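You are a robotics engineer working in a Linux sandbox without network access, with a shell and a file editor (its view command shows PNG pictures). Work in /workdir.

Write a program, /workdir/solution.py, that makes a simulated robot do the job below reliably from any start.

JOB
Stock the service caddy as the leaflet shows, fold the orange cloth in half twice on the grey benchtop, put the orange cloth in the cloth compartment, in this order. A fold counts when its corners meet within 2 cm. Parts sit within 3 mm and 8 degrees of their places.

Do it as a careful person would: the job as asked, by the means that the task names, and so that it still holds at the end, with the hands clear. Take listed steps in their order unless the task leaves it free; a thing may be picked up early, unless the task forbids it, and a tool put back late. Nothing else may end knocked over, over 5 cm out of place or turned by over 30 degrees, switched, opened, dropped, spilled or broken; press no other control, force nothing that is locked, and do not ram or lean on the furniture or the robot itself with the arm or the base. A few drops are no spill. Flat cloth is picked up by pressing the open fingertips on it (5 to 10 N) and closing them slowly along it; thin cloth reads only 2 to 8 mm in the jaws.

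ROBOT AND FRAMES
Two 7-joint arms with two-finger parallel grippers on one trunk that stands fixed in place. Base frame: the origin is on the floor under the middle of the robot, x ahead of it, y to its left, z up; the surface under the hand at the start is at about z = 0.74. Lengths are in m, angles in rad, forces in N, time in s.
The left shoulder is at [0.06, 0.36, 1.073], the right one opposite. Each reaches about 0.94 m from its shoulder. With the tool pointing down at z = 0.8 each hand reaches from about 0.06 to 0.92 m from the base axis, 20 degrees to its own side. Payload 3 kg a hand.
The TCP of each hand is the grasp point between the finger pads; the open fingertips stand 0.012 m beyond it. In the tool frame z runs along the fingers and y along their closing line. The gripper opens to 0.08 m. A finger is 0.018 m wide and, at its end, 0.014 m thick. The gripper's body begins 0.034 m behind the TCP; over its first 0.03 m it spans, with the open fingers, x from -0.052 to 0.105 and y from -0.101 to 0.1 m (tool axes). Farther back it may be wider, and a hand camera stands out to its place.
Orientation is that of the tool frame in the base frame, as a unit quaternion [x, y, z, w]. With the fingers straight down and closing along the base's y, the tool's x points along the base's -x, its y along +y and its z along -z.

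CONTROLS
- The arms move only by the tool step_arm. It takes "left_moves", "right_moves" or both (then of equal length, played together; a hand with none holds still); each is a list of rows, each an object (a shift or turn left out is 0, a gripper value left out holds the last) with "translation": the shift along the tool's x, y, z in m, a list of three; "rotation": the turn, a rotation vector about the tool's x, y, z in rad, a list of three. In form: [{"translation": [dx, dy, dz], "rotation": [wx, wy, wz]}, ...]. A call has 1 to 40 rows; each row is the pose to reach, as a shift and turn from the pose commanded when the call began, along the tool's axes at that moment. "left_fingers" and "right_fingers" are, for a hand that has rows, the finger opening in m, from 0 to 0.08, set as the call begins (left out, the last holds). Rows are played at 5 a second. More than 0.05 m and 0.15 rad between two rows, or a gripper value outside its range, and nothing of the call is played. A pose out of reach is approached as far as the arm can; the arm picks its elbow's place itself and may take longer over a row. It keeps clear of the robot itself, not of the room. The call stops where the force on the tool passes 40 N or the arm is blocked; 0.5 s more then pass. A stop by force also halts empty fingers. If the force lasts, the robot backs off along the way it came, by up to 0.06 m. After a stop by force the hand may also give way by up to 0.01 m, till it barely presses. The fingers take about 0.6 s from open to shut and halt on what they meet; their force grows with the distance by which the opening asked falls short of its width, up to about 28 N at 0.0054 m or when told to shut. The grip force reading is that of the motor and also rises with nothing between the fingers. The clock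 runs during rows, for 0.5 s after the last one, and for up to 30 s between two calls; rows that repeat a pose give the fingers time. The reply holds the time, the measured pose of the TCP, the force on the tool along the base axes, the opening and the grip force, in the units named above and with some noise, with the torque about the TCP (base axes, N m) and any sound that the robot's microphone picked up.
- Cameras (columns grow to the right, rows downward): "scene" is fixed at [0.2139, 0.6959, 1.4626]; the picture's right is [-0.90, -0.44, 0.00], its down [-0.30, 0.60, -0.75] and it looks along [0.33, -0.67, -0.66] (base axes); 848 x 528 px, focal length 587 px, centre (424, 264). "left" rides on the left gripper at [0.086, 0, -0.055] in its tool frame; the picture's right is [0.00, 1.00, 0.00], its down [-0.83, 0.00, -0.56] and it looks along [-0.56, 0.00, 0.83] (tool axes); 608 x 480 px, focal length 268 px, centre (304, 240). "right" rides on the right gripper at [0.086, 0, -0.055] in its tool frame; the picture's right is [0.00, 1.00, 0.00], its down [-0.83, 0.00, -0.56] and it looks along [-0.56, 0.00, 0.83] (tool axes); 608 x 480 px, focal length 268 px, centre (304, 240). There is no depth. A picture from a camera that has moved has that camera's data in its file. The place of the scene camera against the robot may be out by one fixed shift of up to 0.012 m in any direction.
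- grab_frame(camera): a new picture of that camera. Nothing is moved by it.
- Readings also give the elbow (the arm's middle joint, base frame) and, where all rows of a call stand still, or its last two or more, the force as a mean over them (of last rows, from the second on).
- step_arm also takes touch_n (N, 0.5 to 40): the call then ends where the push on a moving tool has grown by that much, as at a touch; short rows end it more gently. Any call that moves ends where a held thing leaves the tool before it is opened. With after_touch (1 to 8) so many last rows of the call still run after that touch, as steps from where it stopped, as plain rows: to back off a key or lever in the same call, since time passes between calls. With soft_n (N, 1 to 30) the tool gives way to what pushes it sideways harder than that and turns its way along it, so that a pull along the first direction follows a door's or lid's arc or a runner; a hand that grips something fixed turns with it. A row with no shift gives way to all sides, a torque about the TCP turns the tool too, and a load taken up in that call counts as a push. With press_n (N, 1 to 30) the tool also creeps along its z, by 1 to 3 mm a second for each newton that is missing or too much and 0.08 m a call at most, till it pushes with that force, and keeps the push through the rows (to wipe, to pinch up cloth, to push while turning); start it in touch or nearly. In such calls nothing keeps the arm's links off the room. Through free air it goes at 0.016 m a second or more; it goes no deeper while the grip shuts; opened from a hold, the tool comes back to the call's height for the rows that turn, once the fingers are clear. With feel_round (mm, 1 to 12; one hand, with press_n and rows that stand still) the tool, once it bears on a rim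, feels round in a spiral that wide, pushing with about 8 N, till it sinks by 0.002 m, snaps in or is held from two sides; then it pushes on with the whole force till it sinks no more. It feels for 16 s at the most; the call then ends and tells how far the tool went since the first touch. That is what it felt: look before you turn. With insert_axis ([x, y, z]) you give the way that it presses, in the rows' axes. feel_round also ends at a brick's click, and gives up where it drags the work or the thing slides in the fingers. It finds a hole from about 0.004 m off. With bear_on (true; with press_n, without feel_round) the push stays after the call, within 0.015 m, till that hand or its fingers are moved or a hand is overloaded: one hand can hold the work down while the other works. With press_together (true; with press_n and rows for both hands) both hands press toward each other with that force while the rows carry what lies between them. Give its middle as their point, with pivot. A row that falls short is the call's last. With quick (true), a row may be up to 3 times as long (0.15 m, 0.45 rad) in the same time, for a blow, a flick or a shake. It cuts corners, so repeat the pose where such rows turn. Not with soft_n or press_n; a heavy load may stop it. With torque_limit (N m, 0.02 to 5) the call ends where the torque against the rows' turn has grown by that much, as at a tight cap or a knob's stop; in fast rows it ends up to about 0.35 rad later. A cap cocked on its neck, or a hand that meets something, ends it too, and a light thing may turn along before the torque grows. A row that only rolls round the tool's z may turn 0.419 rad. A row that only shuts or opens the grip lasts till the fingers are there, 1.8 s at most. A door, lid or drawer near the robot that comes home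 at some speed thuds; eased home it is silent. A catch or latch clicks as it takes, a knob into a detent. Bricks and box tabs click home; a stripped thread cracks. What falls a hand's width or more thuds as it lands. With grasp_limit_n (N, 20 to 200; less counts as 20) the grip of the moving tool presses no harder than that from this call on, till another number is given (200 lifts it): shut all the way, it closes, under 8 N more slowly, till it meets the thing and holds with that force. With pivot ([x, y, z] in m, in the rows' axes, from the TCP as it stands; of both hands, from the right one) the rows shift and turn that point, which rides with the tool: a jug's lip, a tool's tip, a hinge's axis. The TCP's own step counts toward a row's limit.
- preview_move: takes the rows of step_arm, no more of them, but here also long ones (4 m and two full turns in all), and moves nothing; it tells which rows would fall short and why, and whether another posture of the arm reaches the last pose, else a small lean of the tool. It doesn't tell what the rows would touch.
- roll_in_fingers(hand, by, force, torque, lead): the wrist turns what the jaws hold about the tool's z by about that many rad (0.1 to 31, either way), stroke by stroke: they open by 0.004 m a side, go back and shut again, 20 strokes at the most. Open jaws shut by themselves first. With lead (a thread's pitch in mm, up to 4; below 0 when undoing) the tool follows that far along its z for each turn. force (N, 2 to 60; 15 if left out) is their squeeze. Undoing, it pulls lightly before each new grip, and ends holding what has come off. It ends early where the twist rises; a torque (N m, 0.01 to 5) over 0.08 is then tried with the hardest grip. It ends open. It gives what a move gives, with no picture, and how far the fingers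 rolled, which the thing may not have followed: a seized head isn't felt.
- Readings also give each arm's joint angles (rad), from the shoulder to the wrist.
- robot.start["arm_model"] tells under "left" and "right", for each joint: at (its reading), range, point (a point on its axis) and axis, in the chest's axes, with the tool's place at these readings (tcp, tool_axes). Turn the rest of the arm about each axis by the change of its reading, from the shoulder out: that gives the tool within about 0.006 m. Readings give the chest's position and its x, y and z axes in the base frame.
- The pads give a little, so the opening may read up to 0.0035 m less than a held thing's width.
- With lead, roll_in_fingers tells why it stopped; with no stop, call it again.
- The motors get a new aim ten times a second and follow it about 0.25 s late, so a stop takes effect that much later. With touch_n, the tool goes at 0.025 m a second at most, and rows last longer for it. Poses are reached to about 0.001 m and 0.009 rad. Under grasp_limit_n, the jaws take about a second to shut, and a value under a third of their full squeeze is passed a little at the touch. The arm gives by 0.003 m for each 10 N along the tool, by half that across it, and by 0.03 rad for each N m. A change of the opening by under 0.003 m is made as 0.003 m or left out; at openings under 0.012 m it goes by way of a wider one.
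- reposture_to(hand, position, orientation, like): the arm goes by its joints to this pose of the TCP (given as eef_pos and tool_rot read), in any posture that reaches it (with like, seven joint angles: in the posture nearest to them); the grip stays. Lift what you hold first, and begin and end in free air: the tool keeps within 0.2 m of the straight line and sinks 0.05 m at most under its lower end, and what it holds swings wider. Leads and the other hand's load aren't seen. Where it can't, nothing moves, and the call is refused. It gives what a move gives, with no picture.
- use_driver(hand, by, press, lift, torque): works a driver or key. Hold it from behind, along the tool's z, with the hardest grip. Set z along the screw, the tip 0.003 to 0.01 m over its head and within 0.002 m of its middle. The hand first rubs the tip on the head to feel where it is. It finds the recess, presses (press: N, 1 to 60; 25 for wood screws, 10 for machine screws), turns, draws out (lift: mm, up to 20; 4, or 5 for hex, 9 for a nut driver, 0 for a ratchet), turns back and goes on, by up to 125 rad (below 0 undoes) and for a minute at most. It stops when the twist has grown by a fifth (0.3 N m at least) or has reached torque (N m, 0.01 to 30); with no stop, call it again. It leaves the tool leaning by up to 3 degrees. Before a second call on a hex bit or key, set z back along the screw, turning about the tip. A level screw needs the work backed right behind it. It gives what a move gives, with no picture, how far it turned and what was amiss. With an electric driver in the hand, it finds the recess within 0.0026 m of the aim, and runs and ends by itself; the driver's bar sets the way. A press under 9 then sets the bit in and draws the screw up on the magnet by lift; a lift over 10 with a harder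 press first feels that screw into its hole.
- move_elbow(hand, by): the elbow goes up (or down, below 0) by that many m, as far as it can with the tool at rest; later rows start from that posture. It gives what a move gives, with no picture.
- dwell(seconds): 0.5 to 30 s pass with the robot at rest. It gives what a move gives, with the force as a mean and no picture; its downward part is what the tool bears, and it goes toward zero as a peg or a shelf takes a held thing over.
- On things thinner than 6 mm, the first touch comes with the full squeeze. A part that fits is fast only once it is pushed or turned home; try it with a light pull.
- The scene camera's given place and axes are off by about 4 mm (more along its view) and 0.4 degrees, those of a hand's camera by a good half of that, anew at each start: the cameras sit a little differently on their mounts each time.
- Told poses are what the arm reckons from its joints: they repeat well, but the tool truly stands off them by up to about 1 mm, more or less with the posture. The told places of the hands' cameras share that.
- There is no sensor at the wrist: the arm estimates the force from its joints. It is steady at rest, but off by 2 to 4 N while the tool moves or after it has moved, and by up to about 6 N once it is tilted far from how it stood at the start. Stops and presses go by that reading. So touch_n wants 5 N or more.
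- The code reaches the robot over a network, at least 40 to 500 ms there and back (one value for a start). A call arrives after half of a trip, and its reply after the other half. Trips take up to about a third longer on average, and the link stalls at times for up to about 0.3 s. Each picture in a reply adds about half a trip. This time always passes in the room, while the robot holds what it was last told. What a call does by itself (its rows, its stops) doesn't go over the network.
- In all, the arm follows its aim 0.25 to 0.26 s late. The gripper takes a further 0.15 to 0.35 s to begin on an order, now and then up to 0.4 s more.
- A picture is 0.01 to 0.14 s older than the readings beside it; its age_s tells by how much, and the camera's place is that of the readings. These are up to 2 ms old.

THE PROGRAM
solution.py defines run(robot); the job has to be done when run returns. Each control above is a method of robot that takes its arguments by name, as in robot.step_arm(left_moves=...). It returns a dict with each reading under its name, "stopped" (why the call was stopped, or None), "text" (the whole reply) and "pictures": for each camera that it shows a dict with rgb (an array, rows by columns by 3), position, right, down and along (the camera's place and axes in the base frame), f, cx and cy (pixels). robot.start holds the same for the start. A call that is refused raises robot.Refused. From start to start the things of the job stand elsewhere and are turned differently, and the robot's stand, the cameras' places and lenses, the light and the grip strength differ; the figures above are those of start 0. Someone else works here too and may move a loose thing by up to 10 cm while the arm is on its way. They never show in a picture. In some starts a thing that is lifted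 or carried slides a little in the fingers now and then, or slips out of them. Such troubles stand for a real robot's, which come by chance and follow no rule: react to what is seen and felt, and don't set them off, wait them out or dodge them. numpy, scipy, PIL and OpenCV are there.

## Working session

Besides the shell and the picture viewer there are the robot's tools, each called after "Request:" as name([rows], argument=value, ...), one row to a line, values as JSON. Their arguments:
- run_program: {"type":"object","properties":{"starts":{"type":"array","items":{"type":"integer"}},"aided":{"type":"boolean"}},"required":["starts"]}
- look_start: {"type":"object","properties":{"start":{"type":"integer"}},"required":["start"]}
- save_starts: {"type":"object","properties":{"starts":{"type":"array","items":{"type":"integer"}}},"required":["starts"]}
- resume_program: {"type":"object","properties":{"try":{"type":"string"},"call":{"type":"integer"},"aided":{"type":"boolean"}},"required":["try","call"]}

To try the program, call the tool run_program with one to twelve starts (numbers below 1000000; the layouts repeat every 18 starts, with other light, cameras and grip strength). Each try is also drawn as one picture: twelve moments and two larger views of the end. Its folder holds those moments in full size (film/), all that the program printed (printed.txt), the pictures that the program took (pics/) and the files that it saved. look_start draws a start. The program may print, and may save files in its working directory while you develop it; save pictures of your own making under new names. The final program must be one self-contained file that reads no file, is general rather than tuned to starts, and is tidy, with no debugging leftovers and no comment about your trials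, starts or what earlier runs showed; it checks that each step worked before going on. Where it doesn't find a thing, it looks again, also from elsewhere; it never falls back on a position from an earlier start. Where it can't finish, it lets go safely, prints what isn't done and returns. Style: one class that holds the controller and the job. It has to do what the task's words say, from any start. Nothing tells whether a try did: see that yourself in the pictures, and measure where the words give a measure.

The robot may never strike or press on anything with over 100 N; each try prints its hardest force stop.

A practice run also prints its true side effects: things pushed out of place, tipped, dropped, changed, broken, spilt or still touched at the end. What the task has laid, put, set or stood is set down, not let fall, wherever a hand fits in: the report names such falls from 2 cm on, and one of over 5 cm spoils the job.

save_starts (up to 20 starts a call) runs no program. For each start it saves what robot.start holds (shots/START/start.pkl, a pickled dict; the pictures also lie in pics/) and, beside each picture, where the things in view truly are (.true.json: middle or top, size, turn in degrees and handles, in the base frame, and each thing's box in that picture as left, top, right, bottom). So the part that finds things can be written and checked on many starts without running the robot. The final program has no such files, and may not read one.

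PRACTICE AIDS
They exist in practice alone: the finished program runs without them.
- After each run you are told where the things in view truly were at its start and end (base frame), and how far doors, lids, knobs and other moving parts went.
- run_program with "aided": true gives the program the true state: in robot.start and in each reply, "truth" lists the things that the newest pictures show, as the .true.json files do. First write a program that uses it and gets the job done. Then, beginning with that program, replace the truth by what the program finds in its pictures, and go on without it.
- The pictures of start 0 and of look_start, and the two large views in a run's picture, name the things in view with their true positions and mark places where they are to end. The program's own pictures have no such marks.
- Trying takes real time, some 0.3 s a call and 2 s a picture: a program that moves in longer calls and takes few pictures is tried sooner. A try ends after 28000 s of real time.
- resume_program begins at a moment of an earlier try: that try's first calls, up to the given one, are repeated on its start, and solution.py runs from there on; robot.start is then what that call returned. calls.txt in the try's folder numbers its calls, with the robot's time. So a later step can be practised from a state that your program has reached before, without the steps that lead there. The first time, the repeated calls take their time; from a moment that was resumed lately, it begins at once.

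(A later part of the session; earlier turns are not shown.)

```bash
cd /workdir; cat src/d_ctrl.py
```

```text
class CaddyJob:
    """The controller of the two arms and the job that it does."""

    def __init__(self, robot):
        self.robot = robot
        self.reading = robot.start
        self.mount = {hand: np.eye(4) for hand in HANDS}
        self.grey = {}
        self.table = BENCH_HEIGHT
        self.bench = self.caddy = self.leaflet = None
        self.places, self.last_seen, self.refuted = {}, {}, []
        self.mishap = False
        self.stocked = set()
        self.held = {hand: None for hand in HANDS}
        self.heap = np.zeros((0, 3))

    # ------------------------------------------------------------ moving

    def tool(self, hand):
        turn = Rotation.from_quat(self.reading[hand + "_tool_rot"]).as_rotvec()
        return place(self.reading[hand + "_eef_pos"], turn)

    def pose(self, hand):
        return tool_pose(hand, self.tool(hand))

    def opening(self, hand):
        return self.reading[hand + "_grip_width"]

    def rows(self, hand, poses):
        back = np.linalg.inv(self.tool(hand))
        steps = [back @ tool_place(pose) for pose in poses]
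        return [{"translation": m[:3, 3].tolist(), "rotation": Rotation.from_matrix(m[:3, :3]).as_rotvec().tolist()}
                for m in steps]

    def move(self, ways, step=0.04, grips=None, **options):
        """Take each hand through its list of poses, together. False if something stopped them."""
        tracks = {hand: [self.pose(hand)] for hand in ways}
        for goals in zip(*ways.values()):
            count = max(steps_between(tracks[hand][-1], goal, step) for hand, goal in zip(ways, goals))
            for hand, goal in zip(ways, goals):
                tracks[hand] += list(np.linspace(tracks[hand][-1], goal, count + 1)[1:])
        options.update({hand + "_fingers": float(width) for hand, width in (grips or {}).items()})
        tracks = {hand: track[1:] for hand, track in tracks.items()}
        while any(tracks.values()):
            count = 20 if any(abs(t[:40][-1][3] - t[0][3]) > 2.6 for t in tracks.values()) else 40
            moves = {hand + "_moves": self.rows(hand, track[:count]) for hand, track in tracks.items()}
            self.reading = self.robot.step_arm(**moves, **options)
            if self.reading["stopped"]:
                return False
            tracks = {hand: track[count:] for hand, track in tracks.items()}
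            if any(t and np.linalg.norm((t[0] - self.pose(hand))[:3]) > 0.048 for hand, t in tracks.items()):
                return False
        return True

    def grip(self, widths, rows=5, **options):
        options.update({hand + "_fingers": float(width) for hand, width in widths.items()})
        self.reading = self.robot.step_arm(**{hand + "_moves": [{}] * rows for hand in widths}, **options)

    def near(self, hand, pose, tolerance=0.004):
        gap = self.pose(hand) - pose
        return np.linalg.norm(gap[:3]) < tolerance and np.linalg.norm(wrap(gap[3:])) < 10 * tolerance

    def room(self, points, target=None):
        """How far each point is from the leaflet, the wall and the parts other than a target."""
        gaps = [leaflet_distance(self.leaflet, points), BENCH_SIZE[0] / 2 - carry(np.linalg.inv(self.bench), points)[:, 0]]
        if target is not None:
            gaps.append(caddy_distance(self.caddy, points))
        for thing in PARTS:
            if thing.name in self.places and thing is not target:
                gaps += [solid_distance(shape, self.places[thing.name], points) for shape in thing.solids]
        return np.min(gaps, axis=0)

    def clearance(self, hand, poses, opening, target=None, lenient=False):
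        """The least gap between the arm and the room over these poses; -1 if one is out of reach."""
        tips = np.vstack(fingers(opening, np.vstack([PAD, KNUCKLE])))
        if self.held[hand] is not None:
            tips = np.vstack([tips, carry(self.held[hand].matrix, self.held[hand].thing.points[::3])])
        points, radii, lowest = [], [], np.inf
        for pose in poses:
            reached, balls = arm_shape(hand, pose)
            if not reached and not lenient:
                return -1.0
            matrix = tool_place(pose)
            body = carry(matrix, HAND_BODY)
            points += [carry(matrix, tips), body, balls[:, :3]]
            radii += [np.zeros(len(tips) + len(body)), balls[:, 3]]
            lowest = min(lowest, body[:, 2].min(), (balls[:, 2] - balls[:, 3]).min())
        return min((self.room(np.vstack(points), target) - np.concatenate(radii)).min(), lowest - self.table)

    def routes(self, hand, start, goal):
        """Lists of poses to pass between two poses, the plainest first."""
        def raised(pose, z):
            return shifted(pose, UP * max(0.0, z - pose[2]))

        def drawn_back(pose, x):
            return shifted(pose, [min(0.0, x - pose[0]), 0, 0])

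        cruise = self.table + 0.095 + (self.held[hand].thing.hold if self.held[hand] else 0.005)
        for z in (cruise, cruise + 0.06):
            a, b = raised(start, z), raised(goal, z)
            yield from ([a, b], [a, np.r_[a[:3], b[3:]], b], [a, np.r_[b[:3], a[3:]], b])
            for x in self.leaflet[0, 3] - np.array([0.0, 0.06, 0.12]):
                yield [a, drawn_back(a, x), drawn_back(b, x), b]
            middle = np.array([self.leaflet[0, 3] - 0.14, SIDE[hand] * 0.06, z])
            yield [a, np.r_[middle, a[3:]], np.r_[middle, a[3], 0, 0], np.r_[middle, b[3], 0, 0], np.r_[middle, b[3:]], b]
        yield [raised(start, self.table + 0.35), raised(goal, self.table + 0.35)]

    def travel(self, hand, goal, opening=None):
        """Go to a pose in free air, round the leaflet and over everything else."""
        start, width = self.pose(hand), max(self.opening(hand), opening or 0)
        wanted = min(0.015, self.clearance(hand, [start, goal], width, lenient=True) - 0.001)
        best, best_route = -np.inf, None
        for route in self.routes(hand, start, goal):
            corners = [start] + route + [goal]
            poses = np.vstack([np.linspace(a, b, steps_between(a, b, 0.02, 0.2) + 1)[1:]
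                               for a, b in zip(corners, corners[1:])])
            gap = self.clearance(hand, poses, width, lenient=True)
            merit = min(0.0, gap - wanted) - 0.002 * sum(not arm_shape(hand, pose)[0] for pose in poses)
            if merit > best and gap > min(wanted, 0.003) - 0.002:
                best, best_route = merit, route
            if best == 0:
                break
        if best_route is None:
            return False
        arrived = self.move({hand: best_route + [goal]}, grips=None if opening is None else {hand: opening})
        if arrived and not self.near(hand, goal) and self.near(hand, goal, 0.03):
            self.move({hand: [goal, goal]})
        return self.near(hand, goal, 0.008)

    def parking(self, hand):
        return pose_at((0.38, 0.47 if hand == "left" else self.bench[1, 3] - 0.42, self.table + 0.26))

    def park(self, hand):
        if not self.near(hand, self.parking(hand), 0.03):
            self.travel(hand, self.parking(hand))

    # ------------------------------------------------------------ looking

    def look(self, hand):
        """A picture from a hand, with the benchtop's colour as 1 and the hand itself blanked."""
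        shot = self.robot.grab_frame(camera=hand)["pictures"][hand]
        told = place(shot["position"])
        told[:3, :3] = Rotation.from_matrix(np.c_[shot["right"], shot["down"], shot["along"]]).as_matrix()
        view = Bag(hand=hand, told=told, camera=told @ self.mount[hand], maps={},
                   focal=np.array([shot["f"], shot["cx"] - 0.5, shot["cy"] - 0.5]),
                   rgb=cv2.GaussianBlur(shot["rgb"].astype(np.float32), (0, 0), 0.6))
        own = [points for shape in (PAD, np.vstack([PAD[PAD[:, 2] < 0], KNUCKLE]))
               for points in fingers(self.opening(hand), shape)]
        view = without(view, [carry(self.tool(hand), points) for points in own])
        view.rgb[425:] = np.nan
        if self.bench is None:
            spots = block((0.42, -0.24, self.table), (0.55, 0.16, self.table), 0.01)
        else:
            spots = carry(self.bench, block((-0.27, -0.16, 0), (0.27, 0.4, 0), 0.01))
            spots = spots[leaflet_distance(self.leaflet, spots) > 0.02]
        tones = sample(view.rgb, pixels(view, spots))
        tones = tones[np.isfinite(tones[:, 0])]
        tones = tones[np.ptp(tones, axis=1) < 0.3 * tones.max(1, initial=0)]
        if hand in self.grey:
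            relative = tones / self.grey[hand]
            tones = tones[(np.ptp(relative, axis=1) < 0.12 * relative.max(1, initial=0)) & (relative[:, 1] > 0.5)]
        if len(tones) > 40:
            self.grey[hand] = np.median(tones, axis=0)
        view.rgb /= self.grey.get(hand, np.nanmedian(view.rgb[::8, ::8], axis=(0, 1)))
        return view

    def find_caddy(self, view, around, span, turn):
        """The caddy's place within a span and turn of the given one, and the share of its rims met."""
        points, directions = socket_outline()
        rims, holes = [(points + inset * np.cross(UP, directions))[::3] for inset in (0.0018, 0.009)]

        def light_on_dark(v):
            light = np.nan_to_num(v.rgb.mean(2), nan=1.0)
            floor = cv2.morphologyEx(light, cv2.MORPH_OPEN, np.ones((11, 11)))
            return cv2.GaussianBlur((light - floor) * ramp(floor, 0.8, 0.55), (0, 0), 1.0) + 0 * v.rgb[..., 0]

        origins = around[:3, 3] + block((-span, -span, 0), (span, span, 0), 0.003)
        yaws = heading(around[:2, 0]) + np.linspace(-turn, turn, 2 * round(turn / 0.05) + 1)
        rough, = sweep([view], light_on_dark, rims, holes, origins, yaws)
        return refine([view], rough, socket_outline, (0.005, 0.005, 0.005, 0, 0, 0.03), (4, 3, 2), True)

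    def find_leaflet(self, views):
        points, directions = leaflet_outline()
        normal = unit(np.array([-LEAFLET_TOP[1], 0, LEAFLET_TOP[0]]))
        inward = np.cross(normal, directions)[::2]

        def warmth(v):
            paper = 6 * np.log((v.rgb[..., 0] + 0.1) / (v.rgb[..., 2] + 0.1))
            return cv2.GaussianBlur(np.clip(paper, -0.3, 0.7) + 0.5 * v.rgb[..., 1].clip(0, 1.3), (0, 0), 1.5)

        origins = lattice(np.arange(0.48, 0.9, 0.006), np.arange(-0.32, 0.15, 0.006), [self.table])
        guesses = sweep(views, warmth, points[::2] + 0.007 * inward, points[::2] - 0.007 * inward, origins,
                        np.arange(-0.12, 0.13, 0.03), 4)
        return max((refine(views, guess, leaflet_outline, (0.01, 0.01, 0, 0, 0, 0.03), (9, 5, 3, 2), True)
                    for guess in guesses), key=lambda fit: fit[1])

    def find_bench(self, views):
        points, directions = bench_outline()
        inward = np.cross(UP, directions)
        expected = np.r_[carry(self.caddy, [0.0875, 0.278, 0])[:2], self.table]

        def coolness(v):
            return 4 * np.log((v.rgb[..., 2] + 0.1) / (v.rgb[..., 0] + 0.1)) + v.rgb[..., 1]

        origins = expected + block((-0.1, -0.1, 0), (0.1, 0.1, 0), 0.004)
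        rough, = sweep(views, coolness, points + 0.004 * inward, points - 0.004 * inward, origins,
                       [heading(self.caddy[:2, 0])])
        return refine(views, rough, bench_outline, (0.005, 0.005, 0, 0, 0, 0.01), (4, 2), True)

    def calibrate(self, hand, views, with_caddy):
        """Find how the camera sits on its mount, and with it the caddy, from views of the sockets."""
        mount, caddy, points = self.mount[hand], self.caddy, socket_outline()[0][::6]
        spread = np.r_[0.002, 0.002, 0.003, [0.002] * 3, np.array([0.005, 0.005, 0.001, 0.02]) * (with_caddy or 1e-3)]
        seen = [pixels(view, carry(self.find_caddy(view, caddy, 0.024, 0)[0], points)) for view in views]

        def arrange(state, view):
            return (view.told @ mount @ place(state[:3], state[3:6]),
                    place(state[6:9]) @ caddy @ place((0, 0, 0), state[9]))

        def misses(scaled):
            setups = [arrange(scaled * spread, view) for view in views]
            return np.r_[np.ravel([project(camera, view.focal, carry(matrix, points)) - spots
                                   for (camera, matrix), view, spots in zip(setups, views, seen)]), scaled]

        start = least_squares(misses, np.zeros(len(spread)), loss="soft_l1").x * spread
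        state, share = fit_edges(views, arrange, socket_outline, spread, (4, 3, 2, 2), True, start)
        if share > 0.55:
            self.mount[hand] = mount @ place(state[:3], state[3:6])
            self.caddy = arrange(state, views[0])[1]
            self.table = self.bench[2, 3] = self.leaflet[2, 3] = self.caddy[2, 3]
        return share

    def survey(self):
        """Find the caddy, the leaflet and the bench, and calibrate both hand cameras."""
        self.move({hand: [np.r_[self.pose(hand)[:2], 1.1, self.pose(hand)[3:]]] for hand in HANDS})
        for aside in (0, -0.07, 0.06):
            views = []
            for x, pitch in ((0.44, -0.3), (0.5, 0.4), (0.58, -0.15)):
                self.move({hand: [pose_at((x, SIDE[hand] * 0.26 - 0.08 + aside, 1.1), 0, pitch)] for hand in HANDS})
                views += [self.look(hand) for hand in HANDS]
            self.caddy, caddy_share = self.find_caddy(views[-1], place((0.53, -0.42, self.table)), 0.2, 0.15)
            leaflet, leaflet_share = self.find_leaflet(views)
            bench, bench_share = self.find_bench(views)
            if min(caddy_share, leaflet_share, bench_share) > 0.4:
                break
        else:
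            raise RuntimeError("the caddy, the leaflet or the bench cannot be made out")
        self.leaflet, self.bench, self.caddy[2, 3] = leaflet, bench, self.table
        self.park("left")
        sockets = carry(self.caddy, [0.097, 0, SOCKET_RIM])
        for hand, stands in (("right", ((0.2, 0, -0.35), (0.2, 0, 0.25), (0.19, 1.57, 0.1), (0.19, 2.3, -0.3))),
                             ("left", ((0.3, -1.1, 0.5), (0.24, -1.1, 0.5)))):
            views = []
            for distance, yaw, pitch in stands:
                poses = [viewing(sockets, distance + more, yaw, pitch) for more in np.arange(0, 0.3, 0.02)]
                pose = next((p for p in poses if self.clearance(hand, [p], 0.08) > 0.02), None)
                if pose is not None and self.travel(hand, pose):
                    views.append(self.look(hand))
            if self.calibrate(hand, views, hand == "right") <= 0.55 and hand == "right":
                raise RuntimeError("the sockets cannot be measured")
            if hand == "right":
                self.park(hand)
```

```bash
cd /workdir; cat src/e_parts.py
```

```text
    # ------------------------------------------------------------ finding the parts

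    def in_sight(self, view, point):
        return leaflet_distance(self.leaflet, np.linspace(point, view.camera[:3, 3], 30)).min() > 0.004

    def colour_fit(self, thing, views, matrix, shifts=np.zeros((1, 3))):
        """The part's score over the views that have it in sight, for each shift of its place."""
        middle = carry(matrix, thing.key.points.mean(0))
        scores = [part_scores(thing, view, matrix, shifts) for view in views if self.in_sight(view, middle)]
        scores = np.reshape(scores, (-1, len(shifts)))
        return np.nansum(scores, 0) / (np.isfinite(scores).sum(0) + 0.1)

    def doubt(self, thing, spots):
        """What counts against finding the part at each spot: far from where it was, or seen empty."""
        def distance(point):
            return np.linalg.norm((spots - point)[..., :2], axis=-1)

        far = 0.5 * np.clip(distance(self.last_seen[thing.name]) - 0.1, 0, 0.5) if thing.name in self.last_seen else 0
        return far + sum(0.15 * (distance(point) < 0.035) for name, point in self.refuted if name == thing.name)

    def guesses(self, thing, views, spots, ways):
        """The few places among these spots and postures at which the part's colours fit best."""
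        coloured = [cv2.dilate(np.nan_to_num(likeness(view, thing.key.colour)), np.ones((5, 5))) for view in views]
        found = []
        for posture in ways:
            middle = carry(posture, UP * (0.2 * thing.key.bottom + 0.8 * thing.key.top))
            hits = [np.nan_to_num(sample(image, pixels(view, spots + middle))) for view, image in zip(views, coloured)]
            left = spots[np.max(hits, axis=0) > 0.5]
            while len(left):
                close = np.abs(left - left[0]).max(1) < 0.05
                group, left = left[close], left[~close]
                scores = self.colour_fit(thing, views, place(group.mean(0)) @ posture, group - group.mean(0))
                scores -= self.doubt(thing, group)
                found += [(scores[i], place(group[i]) @ posture) for i in np.argsort(-scores)[:40] if scores[i] > 0.1]
        return distinct(found, 5, 0.006)

    def locate(self, thing, views, spots, expected=None):
        """The place that suits the part's colours and edges best; None if none does.

        With an expected place the views are close ones. After a mishap the part may have fallen.
        """
        best, best_place, close = 1.0, None, expected is not None
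        for fallen in (False, True)[:1 + self.mishap]:
            spread = (0.002, 0.002, 0.002 * fallen, 0, 0, 0 if thing.round and not fallen else 0.25)
            guesses = self.guesses(thing, views, spots, postures(thing, fallen, math.pi / (12 if close else 8)))
            if close and lies(expected) == fallen:
                guesses.append(expected if fallen else place(np.r_[expected[:2, 3], self.table], heading(expected[:2, 0])))
            for guess in guesses:
                matrix, share = refine(views, guess, lambda v, m: part_outline(thing, v, m), spread,
                                       (6, 4, 2.5, 1.5) if close else (2, 1.5))
                colours = self.colour_fit(thing, views, matrix)[0]
                merit = colours + share - 0.08 * fallen - (0 if close else self.doubt(thing, matrix[:3, 3]))
                if colours > 0.25 and merit > best:
                    best, best_place = merit, matrix
                if best > 1.7:
                    return best_place
        return best_place

    def bench_spots(self, pitch):
        half = np.r_[BENCH_SIZE, 0] / 2 + [0.004, 0.004, 0]
        spots = carry(self.bench, block(-half, half, pitch))
        return spots[np.minimum(caddy_distance(self.caddy, spots), leaflet_distance(self.leaflet, spots)) > 0.005]

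    def edge_distance(self, points):
        """How far inside the free edges of the benchtop the points are."""
        local = carry(np.linalg.inv(self.bench), points)
        return np.minimum(local[..., 0] + BENCH_SIZE[0] / 2, BENCH_SIZE[1] / 2 - local[..., 1])

    def cloth_distance(self, points):
        return np.linalg.norm(points[:, None, :2] - self.heap[None, :, :2], axis=2).min(1, initial=1)

    def cloth_spots(self, views, z):
        """The spots over the bench at which every view that has them shows the cloth."""
        spots = self.bench_spots(0.006) + UP * z
        shown = np.stack([sample(likeness(view, "orange"), pixels(view, spots)) for view in views], 1)
        spots = spots[np.nan_to_num(mean_seen(shown, 0)) > 0.75]
        for matrix in self.places.values():
            spots = spots[np.linalg.norm((spots - matrix[:3, 3])[:, :2], axis=1) > 0.02]
        return spots

    def view_from(self, hand, poses):
        """A picture from the first of these poses that the hand can take up; None if there is none."""
        pose = next((p for p in poses if self.clearance(hand, [p], 0.08) > 0.015), None)
        if pose is None:
            return None
        self.park(OTHER[hand])
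        return self.look(hand) if self.travel(hand, pose, 0.08) else None

    def scan(self, thorough=False):
        """Look over the bench for the parts that are not stocked yet, and for the cloth."""
        stands = [("left", -0.2, 0.0), ("left", -0.15, 0.27), ("left", 0.02, 0.36)]
        if thorough:
            stands += [("left", 0.15, 0.36), ("right", -0.03, 0.05), ("right", -0.12, -0.2), ("right", 0.1, -0.28)]
        views = []
        for hand, *spot in stands:
            poses = [viewing(carry(self.bench, np.r_[spot, 0]), 0.36, 0, pitch) for pitch in (-0.2, 0, 0.2)]
            views += filter(None, [self.view_from(hand, poses)])
        spots = self.bench_spots(0.003)
        self.mishap |= thorough
        for thing in PARTS:
            if thing.name not in self.stocked:
                self.note(thing, self.locate(thing, views, spots))
        self.heap = self.cloth_spots(views, 0.015)

    def note(self, thing, matrix):
        self.places.pop(thing.name, None)
        if matrix is not None:
            self.places[thing.name] = matrix
            self.last_seen.setdefault(thing.name, matrix[:3, 3])

    def measure(self, thing, view):
        """Bring the part's place up to date from a close view. False if it is not near there."""
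        expected = self.places[thing.name]
        middle = np.r_[carry(expected, UP * thing.height / 2)[:2], self.table]
        for span in (0.014, 0.11):
            matrix = self.locate(thing, [view], middle + block((-span, -span, 0), (span, span, 0), 0.002), expected)
            if matrix is not None:
                break
        else:
            self.refuted.append((thing.name, middle))
        if matrix is not None and matrix[:3, 2] @ expected[:3, 2] < -0.7 and not thing.bottle:
            matrix = end_for_end(thing, matrix)
        self.note(thing, matrix)
        return matrix is not None

    def inspect(self, thing):
        """Look at a fallen part from its sides till it is clear which end is its top."""
        lead = 0.0
        for turn, hand in itertools.product((1.57, -1.57, 0.8, -0.8, 2.4, -2.4), ("right", "left")):
            matrix = self.places[thing.name]
            poses = [viewing(carry(matrix, UP * thing.height / 2), distance, heading(matrix[:2, 2]) + turn, pitch)
                     for distance in (0.17, 0.22) for pitch in (0.1, -0.2)]
            view = self.view_from(hand, [tool_pose(hand, tool_place(pose)) for pose in poses])
            if view is None:
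                continue
            if not self.measure(thing, view) or not lies(self.places[thing.name]) or thing.bottle:
                return
            matrix = self.places[thing.name]
            lead += top_sign(thing, view, matrix) - top_sign(thing, view, end_for_end(thing, matrix))
            if lead < 0:
                self.places[thing.name], lead = end_for_end(thing, matrix), -lead
            if lead > 0.6:
                return

    # ------------------------------------------------------------ moving the parts

    def hover(self, thing, grasp):
        return backed(grasp, thing.height - thing.hold + FINGERTIP + 0.015 + 0.02 * (grasp[2] < self.table + 0.03))

    def hold_point(self, thing, matrix):
        point = carry(matrix, UP * thing.hold)
        return np.r_[point[:2], max(point[2], carry(matrix, thing.points)[:, 2].min() + 0.017, self.table + 0.017)]

    def grasps(self, thing, hand, matrix, onward, skews=((0, 0),)):
        """Ways to take a part. An onward one suits its socket, or stands it up. A skew is a yaw and a roll."""
        point = self.hold_point(thing, matrix)
        natural = 0.6 * heading(point - SHOULDER[hand])
        pitches = (0,) if onward else (0, 0.2, 0.4, 0.6, -0.2, -0.4, -0.7, -1.0)
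        if lies(matrix):
            yaws, pitches = heading(-matrix[:2, 2]) + np.arange(2 - onward) * math.pi, (RIGHTING,) if onward else pitches
        elif thing.round:
            yaws = natural + np.arange(24) * math.pi / 12
        else:
            yaws = heading(matrix[:2, 1]) + np.arange(0, 4, 1 + onward) * math.pi / 2
        found = []
        for yaw, pitch, skew in itertools.product(yaws, pitches, skews):
            width = np.ptp(carry(matrix, thing.body.points) @ tool_place(pose_at(point, yaw))[:3, 1])
            pose = tool_pose(hand, tool_place(pose_at(point, yaw + skew[0], pitch, skew[1])))
            slant = np.abs(skew).sum()
            for margin in (0.008, 0.004):
                opening = width + 2 * margin + 0.025 * slant
                gap = self.clearance(hand, [pose, self.hover(thing, pose)], opening, thing)
                tips = carry(tool_place(pose), np.vstack(fingers(opening, PAD)))
                cost = (0.25 * abs(pose[3] - natural) + 60 * max(0, 0.012 - self.cloth_distance(tips).min())
                        + 100 * (0.008 - margin) + 3 * slant + 1.5 * (not onward))
                if not (onward and lies(matrix)):
                    cost += 2 * abs(pitch) + 150 * max(0, 0.014 - gap)
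                if gap > (0.004 if onward else 0.001):
                    found.append(Bag(hand=hand, pose=pose, opening=opening, width=width, cost=cost, slant=slant,
                                     inserts=onward and not lies(matrix)))
                if gap > 0.012 or gap < -0.004:
                    break
        return found

    def onward_grasps(self, thing, matrix):
        return [grasp for hand in (HANDS if lies(matrix) else ["right"]) for grasp in self.grasps(thing, hand, matrix, True)]

    def choose_grasp(self, thing):
        matrix = self.places[thing.name]
        options = self.onward_grasps(thing, matrix)
        if all(grasp.cost > 1.5 for grasp in options):
            options += [grasp for hand in HANDS for grasp in self.grasps(thing, hand, matrix, False)]
        if not options:
            skews = lattice(*[np.linspace(-0.3, 0.3, 5)] * 2)
            options = [grasp for hand in HANDS for grasp in self.grasps(thing, hand, matrix, False, skews)]
        return min(options, key=lambda grasp: grasp.cost, default=None)

    def approach(self, thing):
        """Hover over a part till a close look bears out its place. Returns the grasp, or None."""
        for _ in range(4):
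            grasp, expected = self.choose_grasp(thing), self.places[thing.name]
            if grasp is None:
                return None
            self.park(OTHER[grasp.hand])
            if not (self.travel(grasp.hand, self.hover(thing, grasp.pose), grasp.opening)
                    and self.measure(thing, self.look(grasp.hand))):
                return None
            matrix = self.places[thing.name]
            if lies(matrix) and not lies(expected):
                return None
            axis = 2 if lies(matrix) else 0
            turn = wrap(heading(matrix[:2, axis]) - heading(expected[:2, axis]), 0, math.pi)
            turn *= lies(matrix) or not thing.round
            pose = pose_at(self.hold_point(thing, matrix), grasp.pose[3] + turn, *grasp.pose[4:])
            width = np.ptp(carry(matrix, thing.body.points) @ tool_place(pose)[:3, 1])
            if (np.linalg.norm((pose - grasp.pose)[:3]) < 0.008 and abs(turn) < 0.25
                    and abs(width - grasp.width) < 0.002 + 0.06 * grasp.slant
                    and self.clearance(grasp.hand, [pose], grasp.opening, thing) > 0.001):
                grasp.pose = pose
                return grasp
        return None

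    def pick(self, thing):
        """Take a part from the bench. Returns the grasp, or None if the part is not in the hand."""
        grasp = self.approach(thing)
        if grasp is None:
            return None
        hand, hover = grasp.hand, self.hover(thing, grasp.pose)
        self.move({hand: [hover, backed(hover, -0.01)]}, step=0.01)
        self.move({hand: [grasp.pose]}, step=0.005, touch_n=10)
        if self.near(hand, grasp.pose):
            self.grip({hand: 0})
            if abs(self.opening(hand) + 0.001 - grasp.width) < 0.003 + 0.03 * grasp.slant:
                in_hand = squared(thing, np.linalg.inv(self.tool(hand)) @ self.places.pop(thing.name))
                self.held[hand] = Bag(thing=thing, matrix=in_hand, width=self.opening(hand), opening=grasp.opening)
                self.draw_in(hand)
                return grasp
            self.grip({hand: grasp.opening})
        self.move({hand: [hover]}, step=0.02)
        return None

    def draw_in(self, hand):
        """Bring a part that was taken near an edge of the bench inward, so that it is not carried over the floor."""
        held, start = self.held[hand], shifted(self.pose(hand), UP * 0.015)
        shifts = block((-0.02, -0.12, 0), (0.12, 0.02, 0), 0.02)
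        gain = np.minimum(self.edge_distance(start[:3] + shifts), 0.13) - self.edge_distance(start[:3])
        merit = gain - 0.3 * np.linalg.norm(shifts, axis=1)
        for shift in shifts[[i for i in np.argsort(-merit) if merit[i] > 0.01]]:
            poses = np.linspace(start, shifted(start, shift), 9)
            if (self.clearance(hand, poses[2:], held.width, held.thing) > 0.008
                    and self.cloth_distance(poses[1:]).min() > min(0.03, self.cloth_distance(poses[:1])[0] - 0.002)):
                self.move({hand: [start, poses[-1]]}, step=0.02)
                return

    def still_held(self, hand):
        if self.held[hand] is not None and self.opening(hand) < self.held[hand].width - 0.005:
            self.last_seen[self.held[hand].thing.name] = self.pose(hand)[:3]
            self.held[hand], self.mishap = None, True
        return self.held[hand] is not None

    def measure_held(self, hand, view, askew=False):
        """Bring up to date how far the held part has slid down the fingers, or also askew."""
        held, tool = self.held[hand], self.tool(hand)
        thing, matrix = held.thing, tool @ held.matrix
        down = -UP @ tool[:3, :3]
        slides = np.arange(-0.004, 0.024, 0.0015)[:, None] * down
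        if askew:
            slides = (slides + np.arange(-0.009, 0.01, 0.0015)[:, None, None] * np.cross(down, [0, 1, 0])).reshape(-1, 3)
        best, start = -np.inf, matrix
        for lean in np.arange(-3 * askew, 3 * askew + 1) / 10:
            leaning = tool @ place((0, 0, 0), (0, lean, 0)) @ held.matrix
            scores = np.nan_to_num(part_scores(thing, view, leaning, slides @ tool[:3, :3].T))
            scores -= 4 * np.linalg.norm(slides, axis=1) + 0.3 * abs(lean)
            if scores.max() > best:
                best, start = scores.max(), place(tool[:3, :3] @ slides[scores.argmax()]) @ leaning
        spread = (0.002, 0.0005, 0.003, 0, 0.05, 0.01) if askew else (0, 0.0005, 0.003, 0, 0, 0.01)
        fits = [refine([view], guess, lambda v, m: part_outline(thing, v, m), spread, (6, 4, 2.5, 1.5), axes=tool)
                for guess in (matrix, start)]
        matrix, share = max(fits, key=lambda fit: fit[1])
        if share < 0.45 and not askew:
            return self.measure_held(hand, view, True)
        if share > 0.45:
            held.matrix = np.linalg.inv(tool) @ matrix
        return share

    def setting(self, hand, point, yaw, upright=True):
        """The tool pose with this yaw that has the held part standing, or lying, on the point."""
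        held = self.held[hand]
        pitch = -math.atan2(held.matrix[0, 2], -held.matrix[2, 2])
        pose = pose_at((0, 0, 0), yaw, pitch if upright else pitch - math.copysign(math.pi / 2, pitch))
        matrix = tool_place(pose) @ held.matrix
        return shifted(pose, point - np.r_[matrix[:2, 3], carry(matrix, held.thing.points)[:, 2].min()])

    def let_go(self, hand, opening):
        """Open the fingers round a part that rests, and draw them off it."""
        held, pose = self.held[hand], self.pose(hand)
        self.places[held.thing.name] = self.tool(hand) @ held.matrix
        self.last_seen[held.thing.name] = pose[:3]
        self.grip({hand: opening})
        self.held[hand] = None
        self.move({hand: [self.hover(held.thing, pose)]}, step=0.015)

    def free_spot(self, hand):
        """A spot, a yaw and whether upright: how to put the held part down so that it can be taken onward."""
        held = self.held[hand]
        spots = self.bench_spots(0.02)
        gaps = np.min([self.room(spots + UP * 0.03), leaflet_distance(self.leaflet, spots) - 0.03,
                       self.cloth_distance(spots), 0.7 * self.edge_distance(spots),
                       carry(np.linalg.inv(self.caddy), spots)[:, 1] - CADDY_SIZE[1] / 2], axis=0)
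        stretch = np.max([np.linalg.norm((spots - SHOULDER[h])[:, :2], axis=1) for h in (hand, "right")], axis=0)
        merit = np.minimum(gaps, 0.075) - 0.05 * stretch - np.maximum(0, stretch - 0.72)
        spots = spots[[i for i in np.argsort(-merit) if gaps[i] > 0.03]]
        fallback = None
        for upright in (True, False):
            if not -1.25 < self.setting(hand, spots[0], 0, upright)[4] < 0.85:
                continue
            for spot, turn in itertools.product(spots[:150], sorted(np.arange(-10, 11) * 0.3, key=abs)):
                pose = self.setting(hand, spot, 0.6 * heading(spot - SHOULDER[hand]) + turn, upright)
                poses = [pose, shifted(pose, UP * 0.1), self.hover(held.thing, pose)]
                if self.clearance(hand, poses, held.opening, held.thing) > (0.01 if upright else 0.003):
                    fallback = fallback or (spot, pose[3], upright)
                    if self.onward_grasps(held.thing, tool_place(pose) @ held.matrix):
                        return spot, pose[3], upright
        return fallback

    def set_aside(self, hand):
        """Put the held part down on a free spot of the bench."""
        where = self.free_spot(hand)
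        if where is None or not self.travel(hand, shifted(self.setting(hand, *where), UP * 0.03)) and self.still_held(hand):
            raise RuntimeError(f"no place can be reached for the {self.held[hand].thing.name}")
        if self.still_held(hand):
            self.measure_held(hand, self.look(hand))
            pose = self.setting(hand, *where)
            self.move({hand: [shifted(pose, UP * 0.008)]}, step=0.015)
            self.move({hand: [shifted(pose, UP * -0.001)]}, step=0.003, touch_n=6)
        if self.still_held(hand):
            self.let_go(hand, self.held[hand].opening)

    def socket(self, thing, caddy):
        return caddy @ place(np.r_[thing.socket, CADDY_FLOOR])

    def socket_yaw(self, thing):
        """The yaw of the right hand that has the most room at the part's socket."""
        held, goal = self.held["right"], self.socket(thing, self.caddy)
        if thing.round:
            yaws = np.arange(-3, 9) * math.pi / 8
        else:
            skew = heading((tool_place(pose_at((0, 0, 0))) @ held.matrix)[:2, 0])
            yaws = wrap(heading(goal[:2, 0]) - skew, math.pi / 2, math.pi) + np.array([0, -math.pi])

        def merit(yaw):
            pose = self.setting("right", goal[:3, 3], yaw)
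            gap = self.clearance("right", [pose, shifted(pose, UP * 0.025)], held.width + 0.009)
            return min(gap, 0.009) - 0.001 * abs(yaw - math.pi / 2)

        return max(yaws, key=merit)

    def find_sockets(self, view, hidden=()):
        """The caddy's place as this view shows it. A caddy that has been moved is noted anew."""
        bodies = [carry(self.places[p.name], p.points) for p in PARTS if p.name in self.stocked]
        seen, share = refine([without(view, bodies + list(hidden))], self.caddy, socket_outline,
                             (0.001, 0.001, 0.0003, 0, 0, 0.002), (5, 3, 1.5), True)
        if share < 0.55:
            found, found_share = self.find_caddy(without(view, hidden), self.caddy, 0.11, 0.3)
            seen = place(np.r_[found[:2, 3], self.table], heading(found[:2, 0])) if found_share > 0.55 else self.caddy
        if np.abs(seen - self.caddy).max() > 0.004:
            self.caddy = seen
            self.places.update({p.name: self.socket(p, seen) for p in PARTS if p.name in self.stocked})
        return seen

    def insert(self, thing):
        """Put the part that the right hand holds into its socket. True if it was let go there."""
        hand, depth = "right", SOCKET_RIM - CADDY_FLOOR
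        tries = 0
        for _ in range(6):
            yaw = self.socket_yaw(thing)
            above = shifted(self.setting(hand, self.socket(thing, self.caddy)[:3, 3], yaw), UP * (depth + 0.03))
            if self.near(hand, above, 0.03):
                self.move({hand: [above]}, step=0.015)
            else:
                self.travel(hand, above)
            if not self.still_held(hand) or tries == 2:
                break
            view = self.look(hand)
            self.measure_held(hand, view, askew=tries > 0)
            caddy = self.find_sockets(view, [carry(self.tool(hand) @ self.held[hand].matrix, thing.points)])
            home = self.setting(hand, self.socket(thing, caddy)[:3, 3], self.socket_yaw(thing))
            if not self.near(hand, shifted(home, UP * (depth + 0.03)), 0.03):
                continue
            tries += 1
            self.move({hand: [shifted(home, UP * (depth + 0.005))] * 2}, step=0.015)
            self.move({hand: [shifted(home, UP * -0.001)]}, step=0.004, touch_n=9)
            if not self.still_held(hand):
                break
            if self.pose(hand)[2] < home[2] + 0.008:
                self.let_go(hand, self.held[hand].width + 0.009)
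                return True
            self.move({hand: [shifted(self.pose(hand), UP * 0.015)]}, step=0.01)
        if self.still_held(hand):
            self.set_aside(hand)
        return False

    def seated(self, thing, view):
        """Whether the view shows the part home in its socket."""
        def outline(v, matrix):
            points, directions = part_outline(thing, v, matrix)
            return points[points[:, 2] > SOCKET_RIM], directions[points[:, 2] > SOCKET_RIM]

        goal = self.socket(thing, self.find_sockets(view, [carry(self.socket(thing, self.caddy), thing.points)]))
        (matrix, share), (_, on_rim) = [refine([view], place(UP * z) @ goal, outline, (0.001, 0.001, 0.001, 0, 0, 0), (4, 2, 1.5))
                                        for z in (0, SOCKET_RIM - CADDY_FLOOR)]
        coloured = thing.key.colour == "black" or part_scores(thing, view, matrix, np.zeros((1, 3)))[0] > 0.15
        return coloured and share > max(0.45, on_rim) and np.linalg.norm(matrix[:3, 3] - goal[:3, 3]) < 0.004

    def stock(self, thing):
        misses = 0
        for _ in range(10):
            if thing.name not in self.places:
                self.scan(thorough=misses > 0)
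                misses += thing.name not in self.places
                if misses > 1:
                    break
            if thing.name in self.places and lies(self.places[thing.name]):
                self.inspect(thing)
            if thing.name not in self.places:
                continue
            grasp = self.pick(thing)
            if grasp is None:
                self.note(thing, None)
                self.mishap = True
            elif not grasp.inserts:
                self.set_aside(grasp.hand)
            elif self.insert(thing) and self.seated(thing, self.look("right")):
                self.places[thing.name] = self.socket(thing, self.caddy)
                self.stocked.add(thing.name)
                return
        raise RuntimeError(f"the {thing.name} could not be stocked")
```

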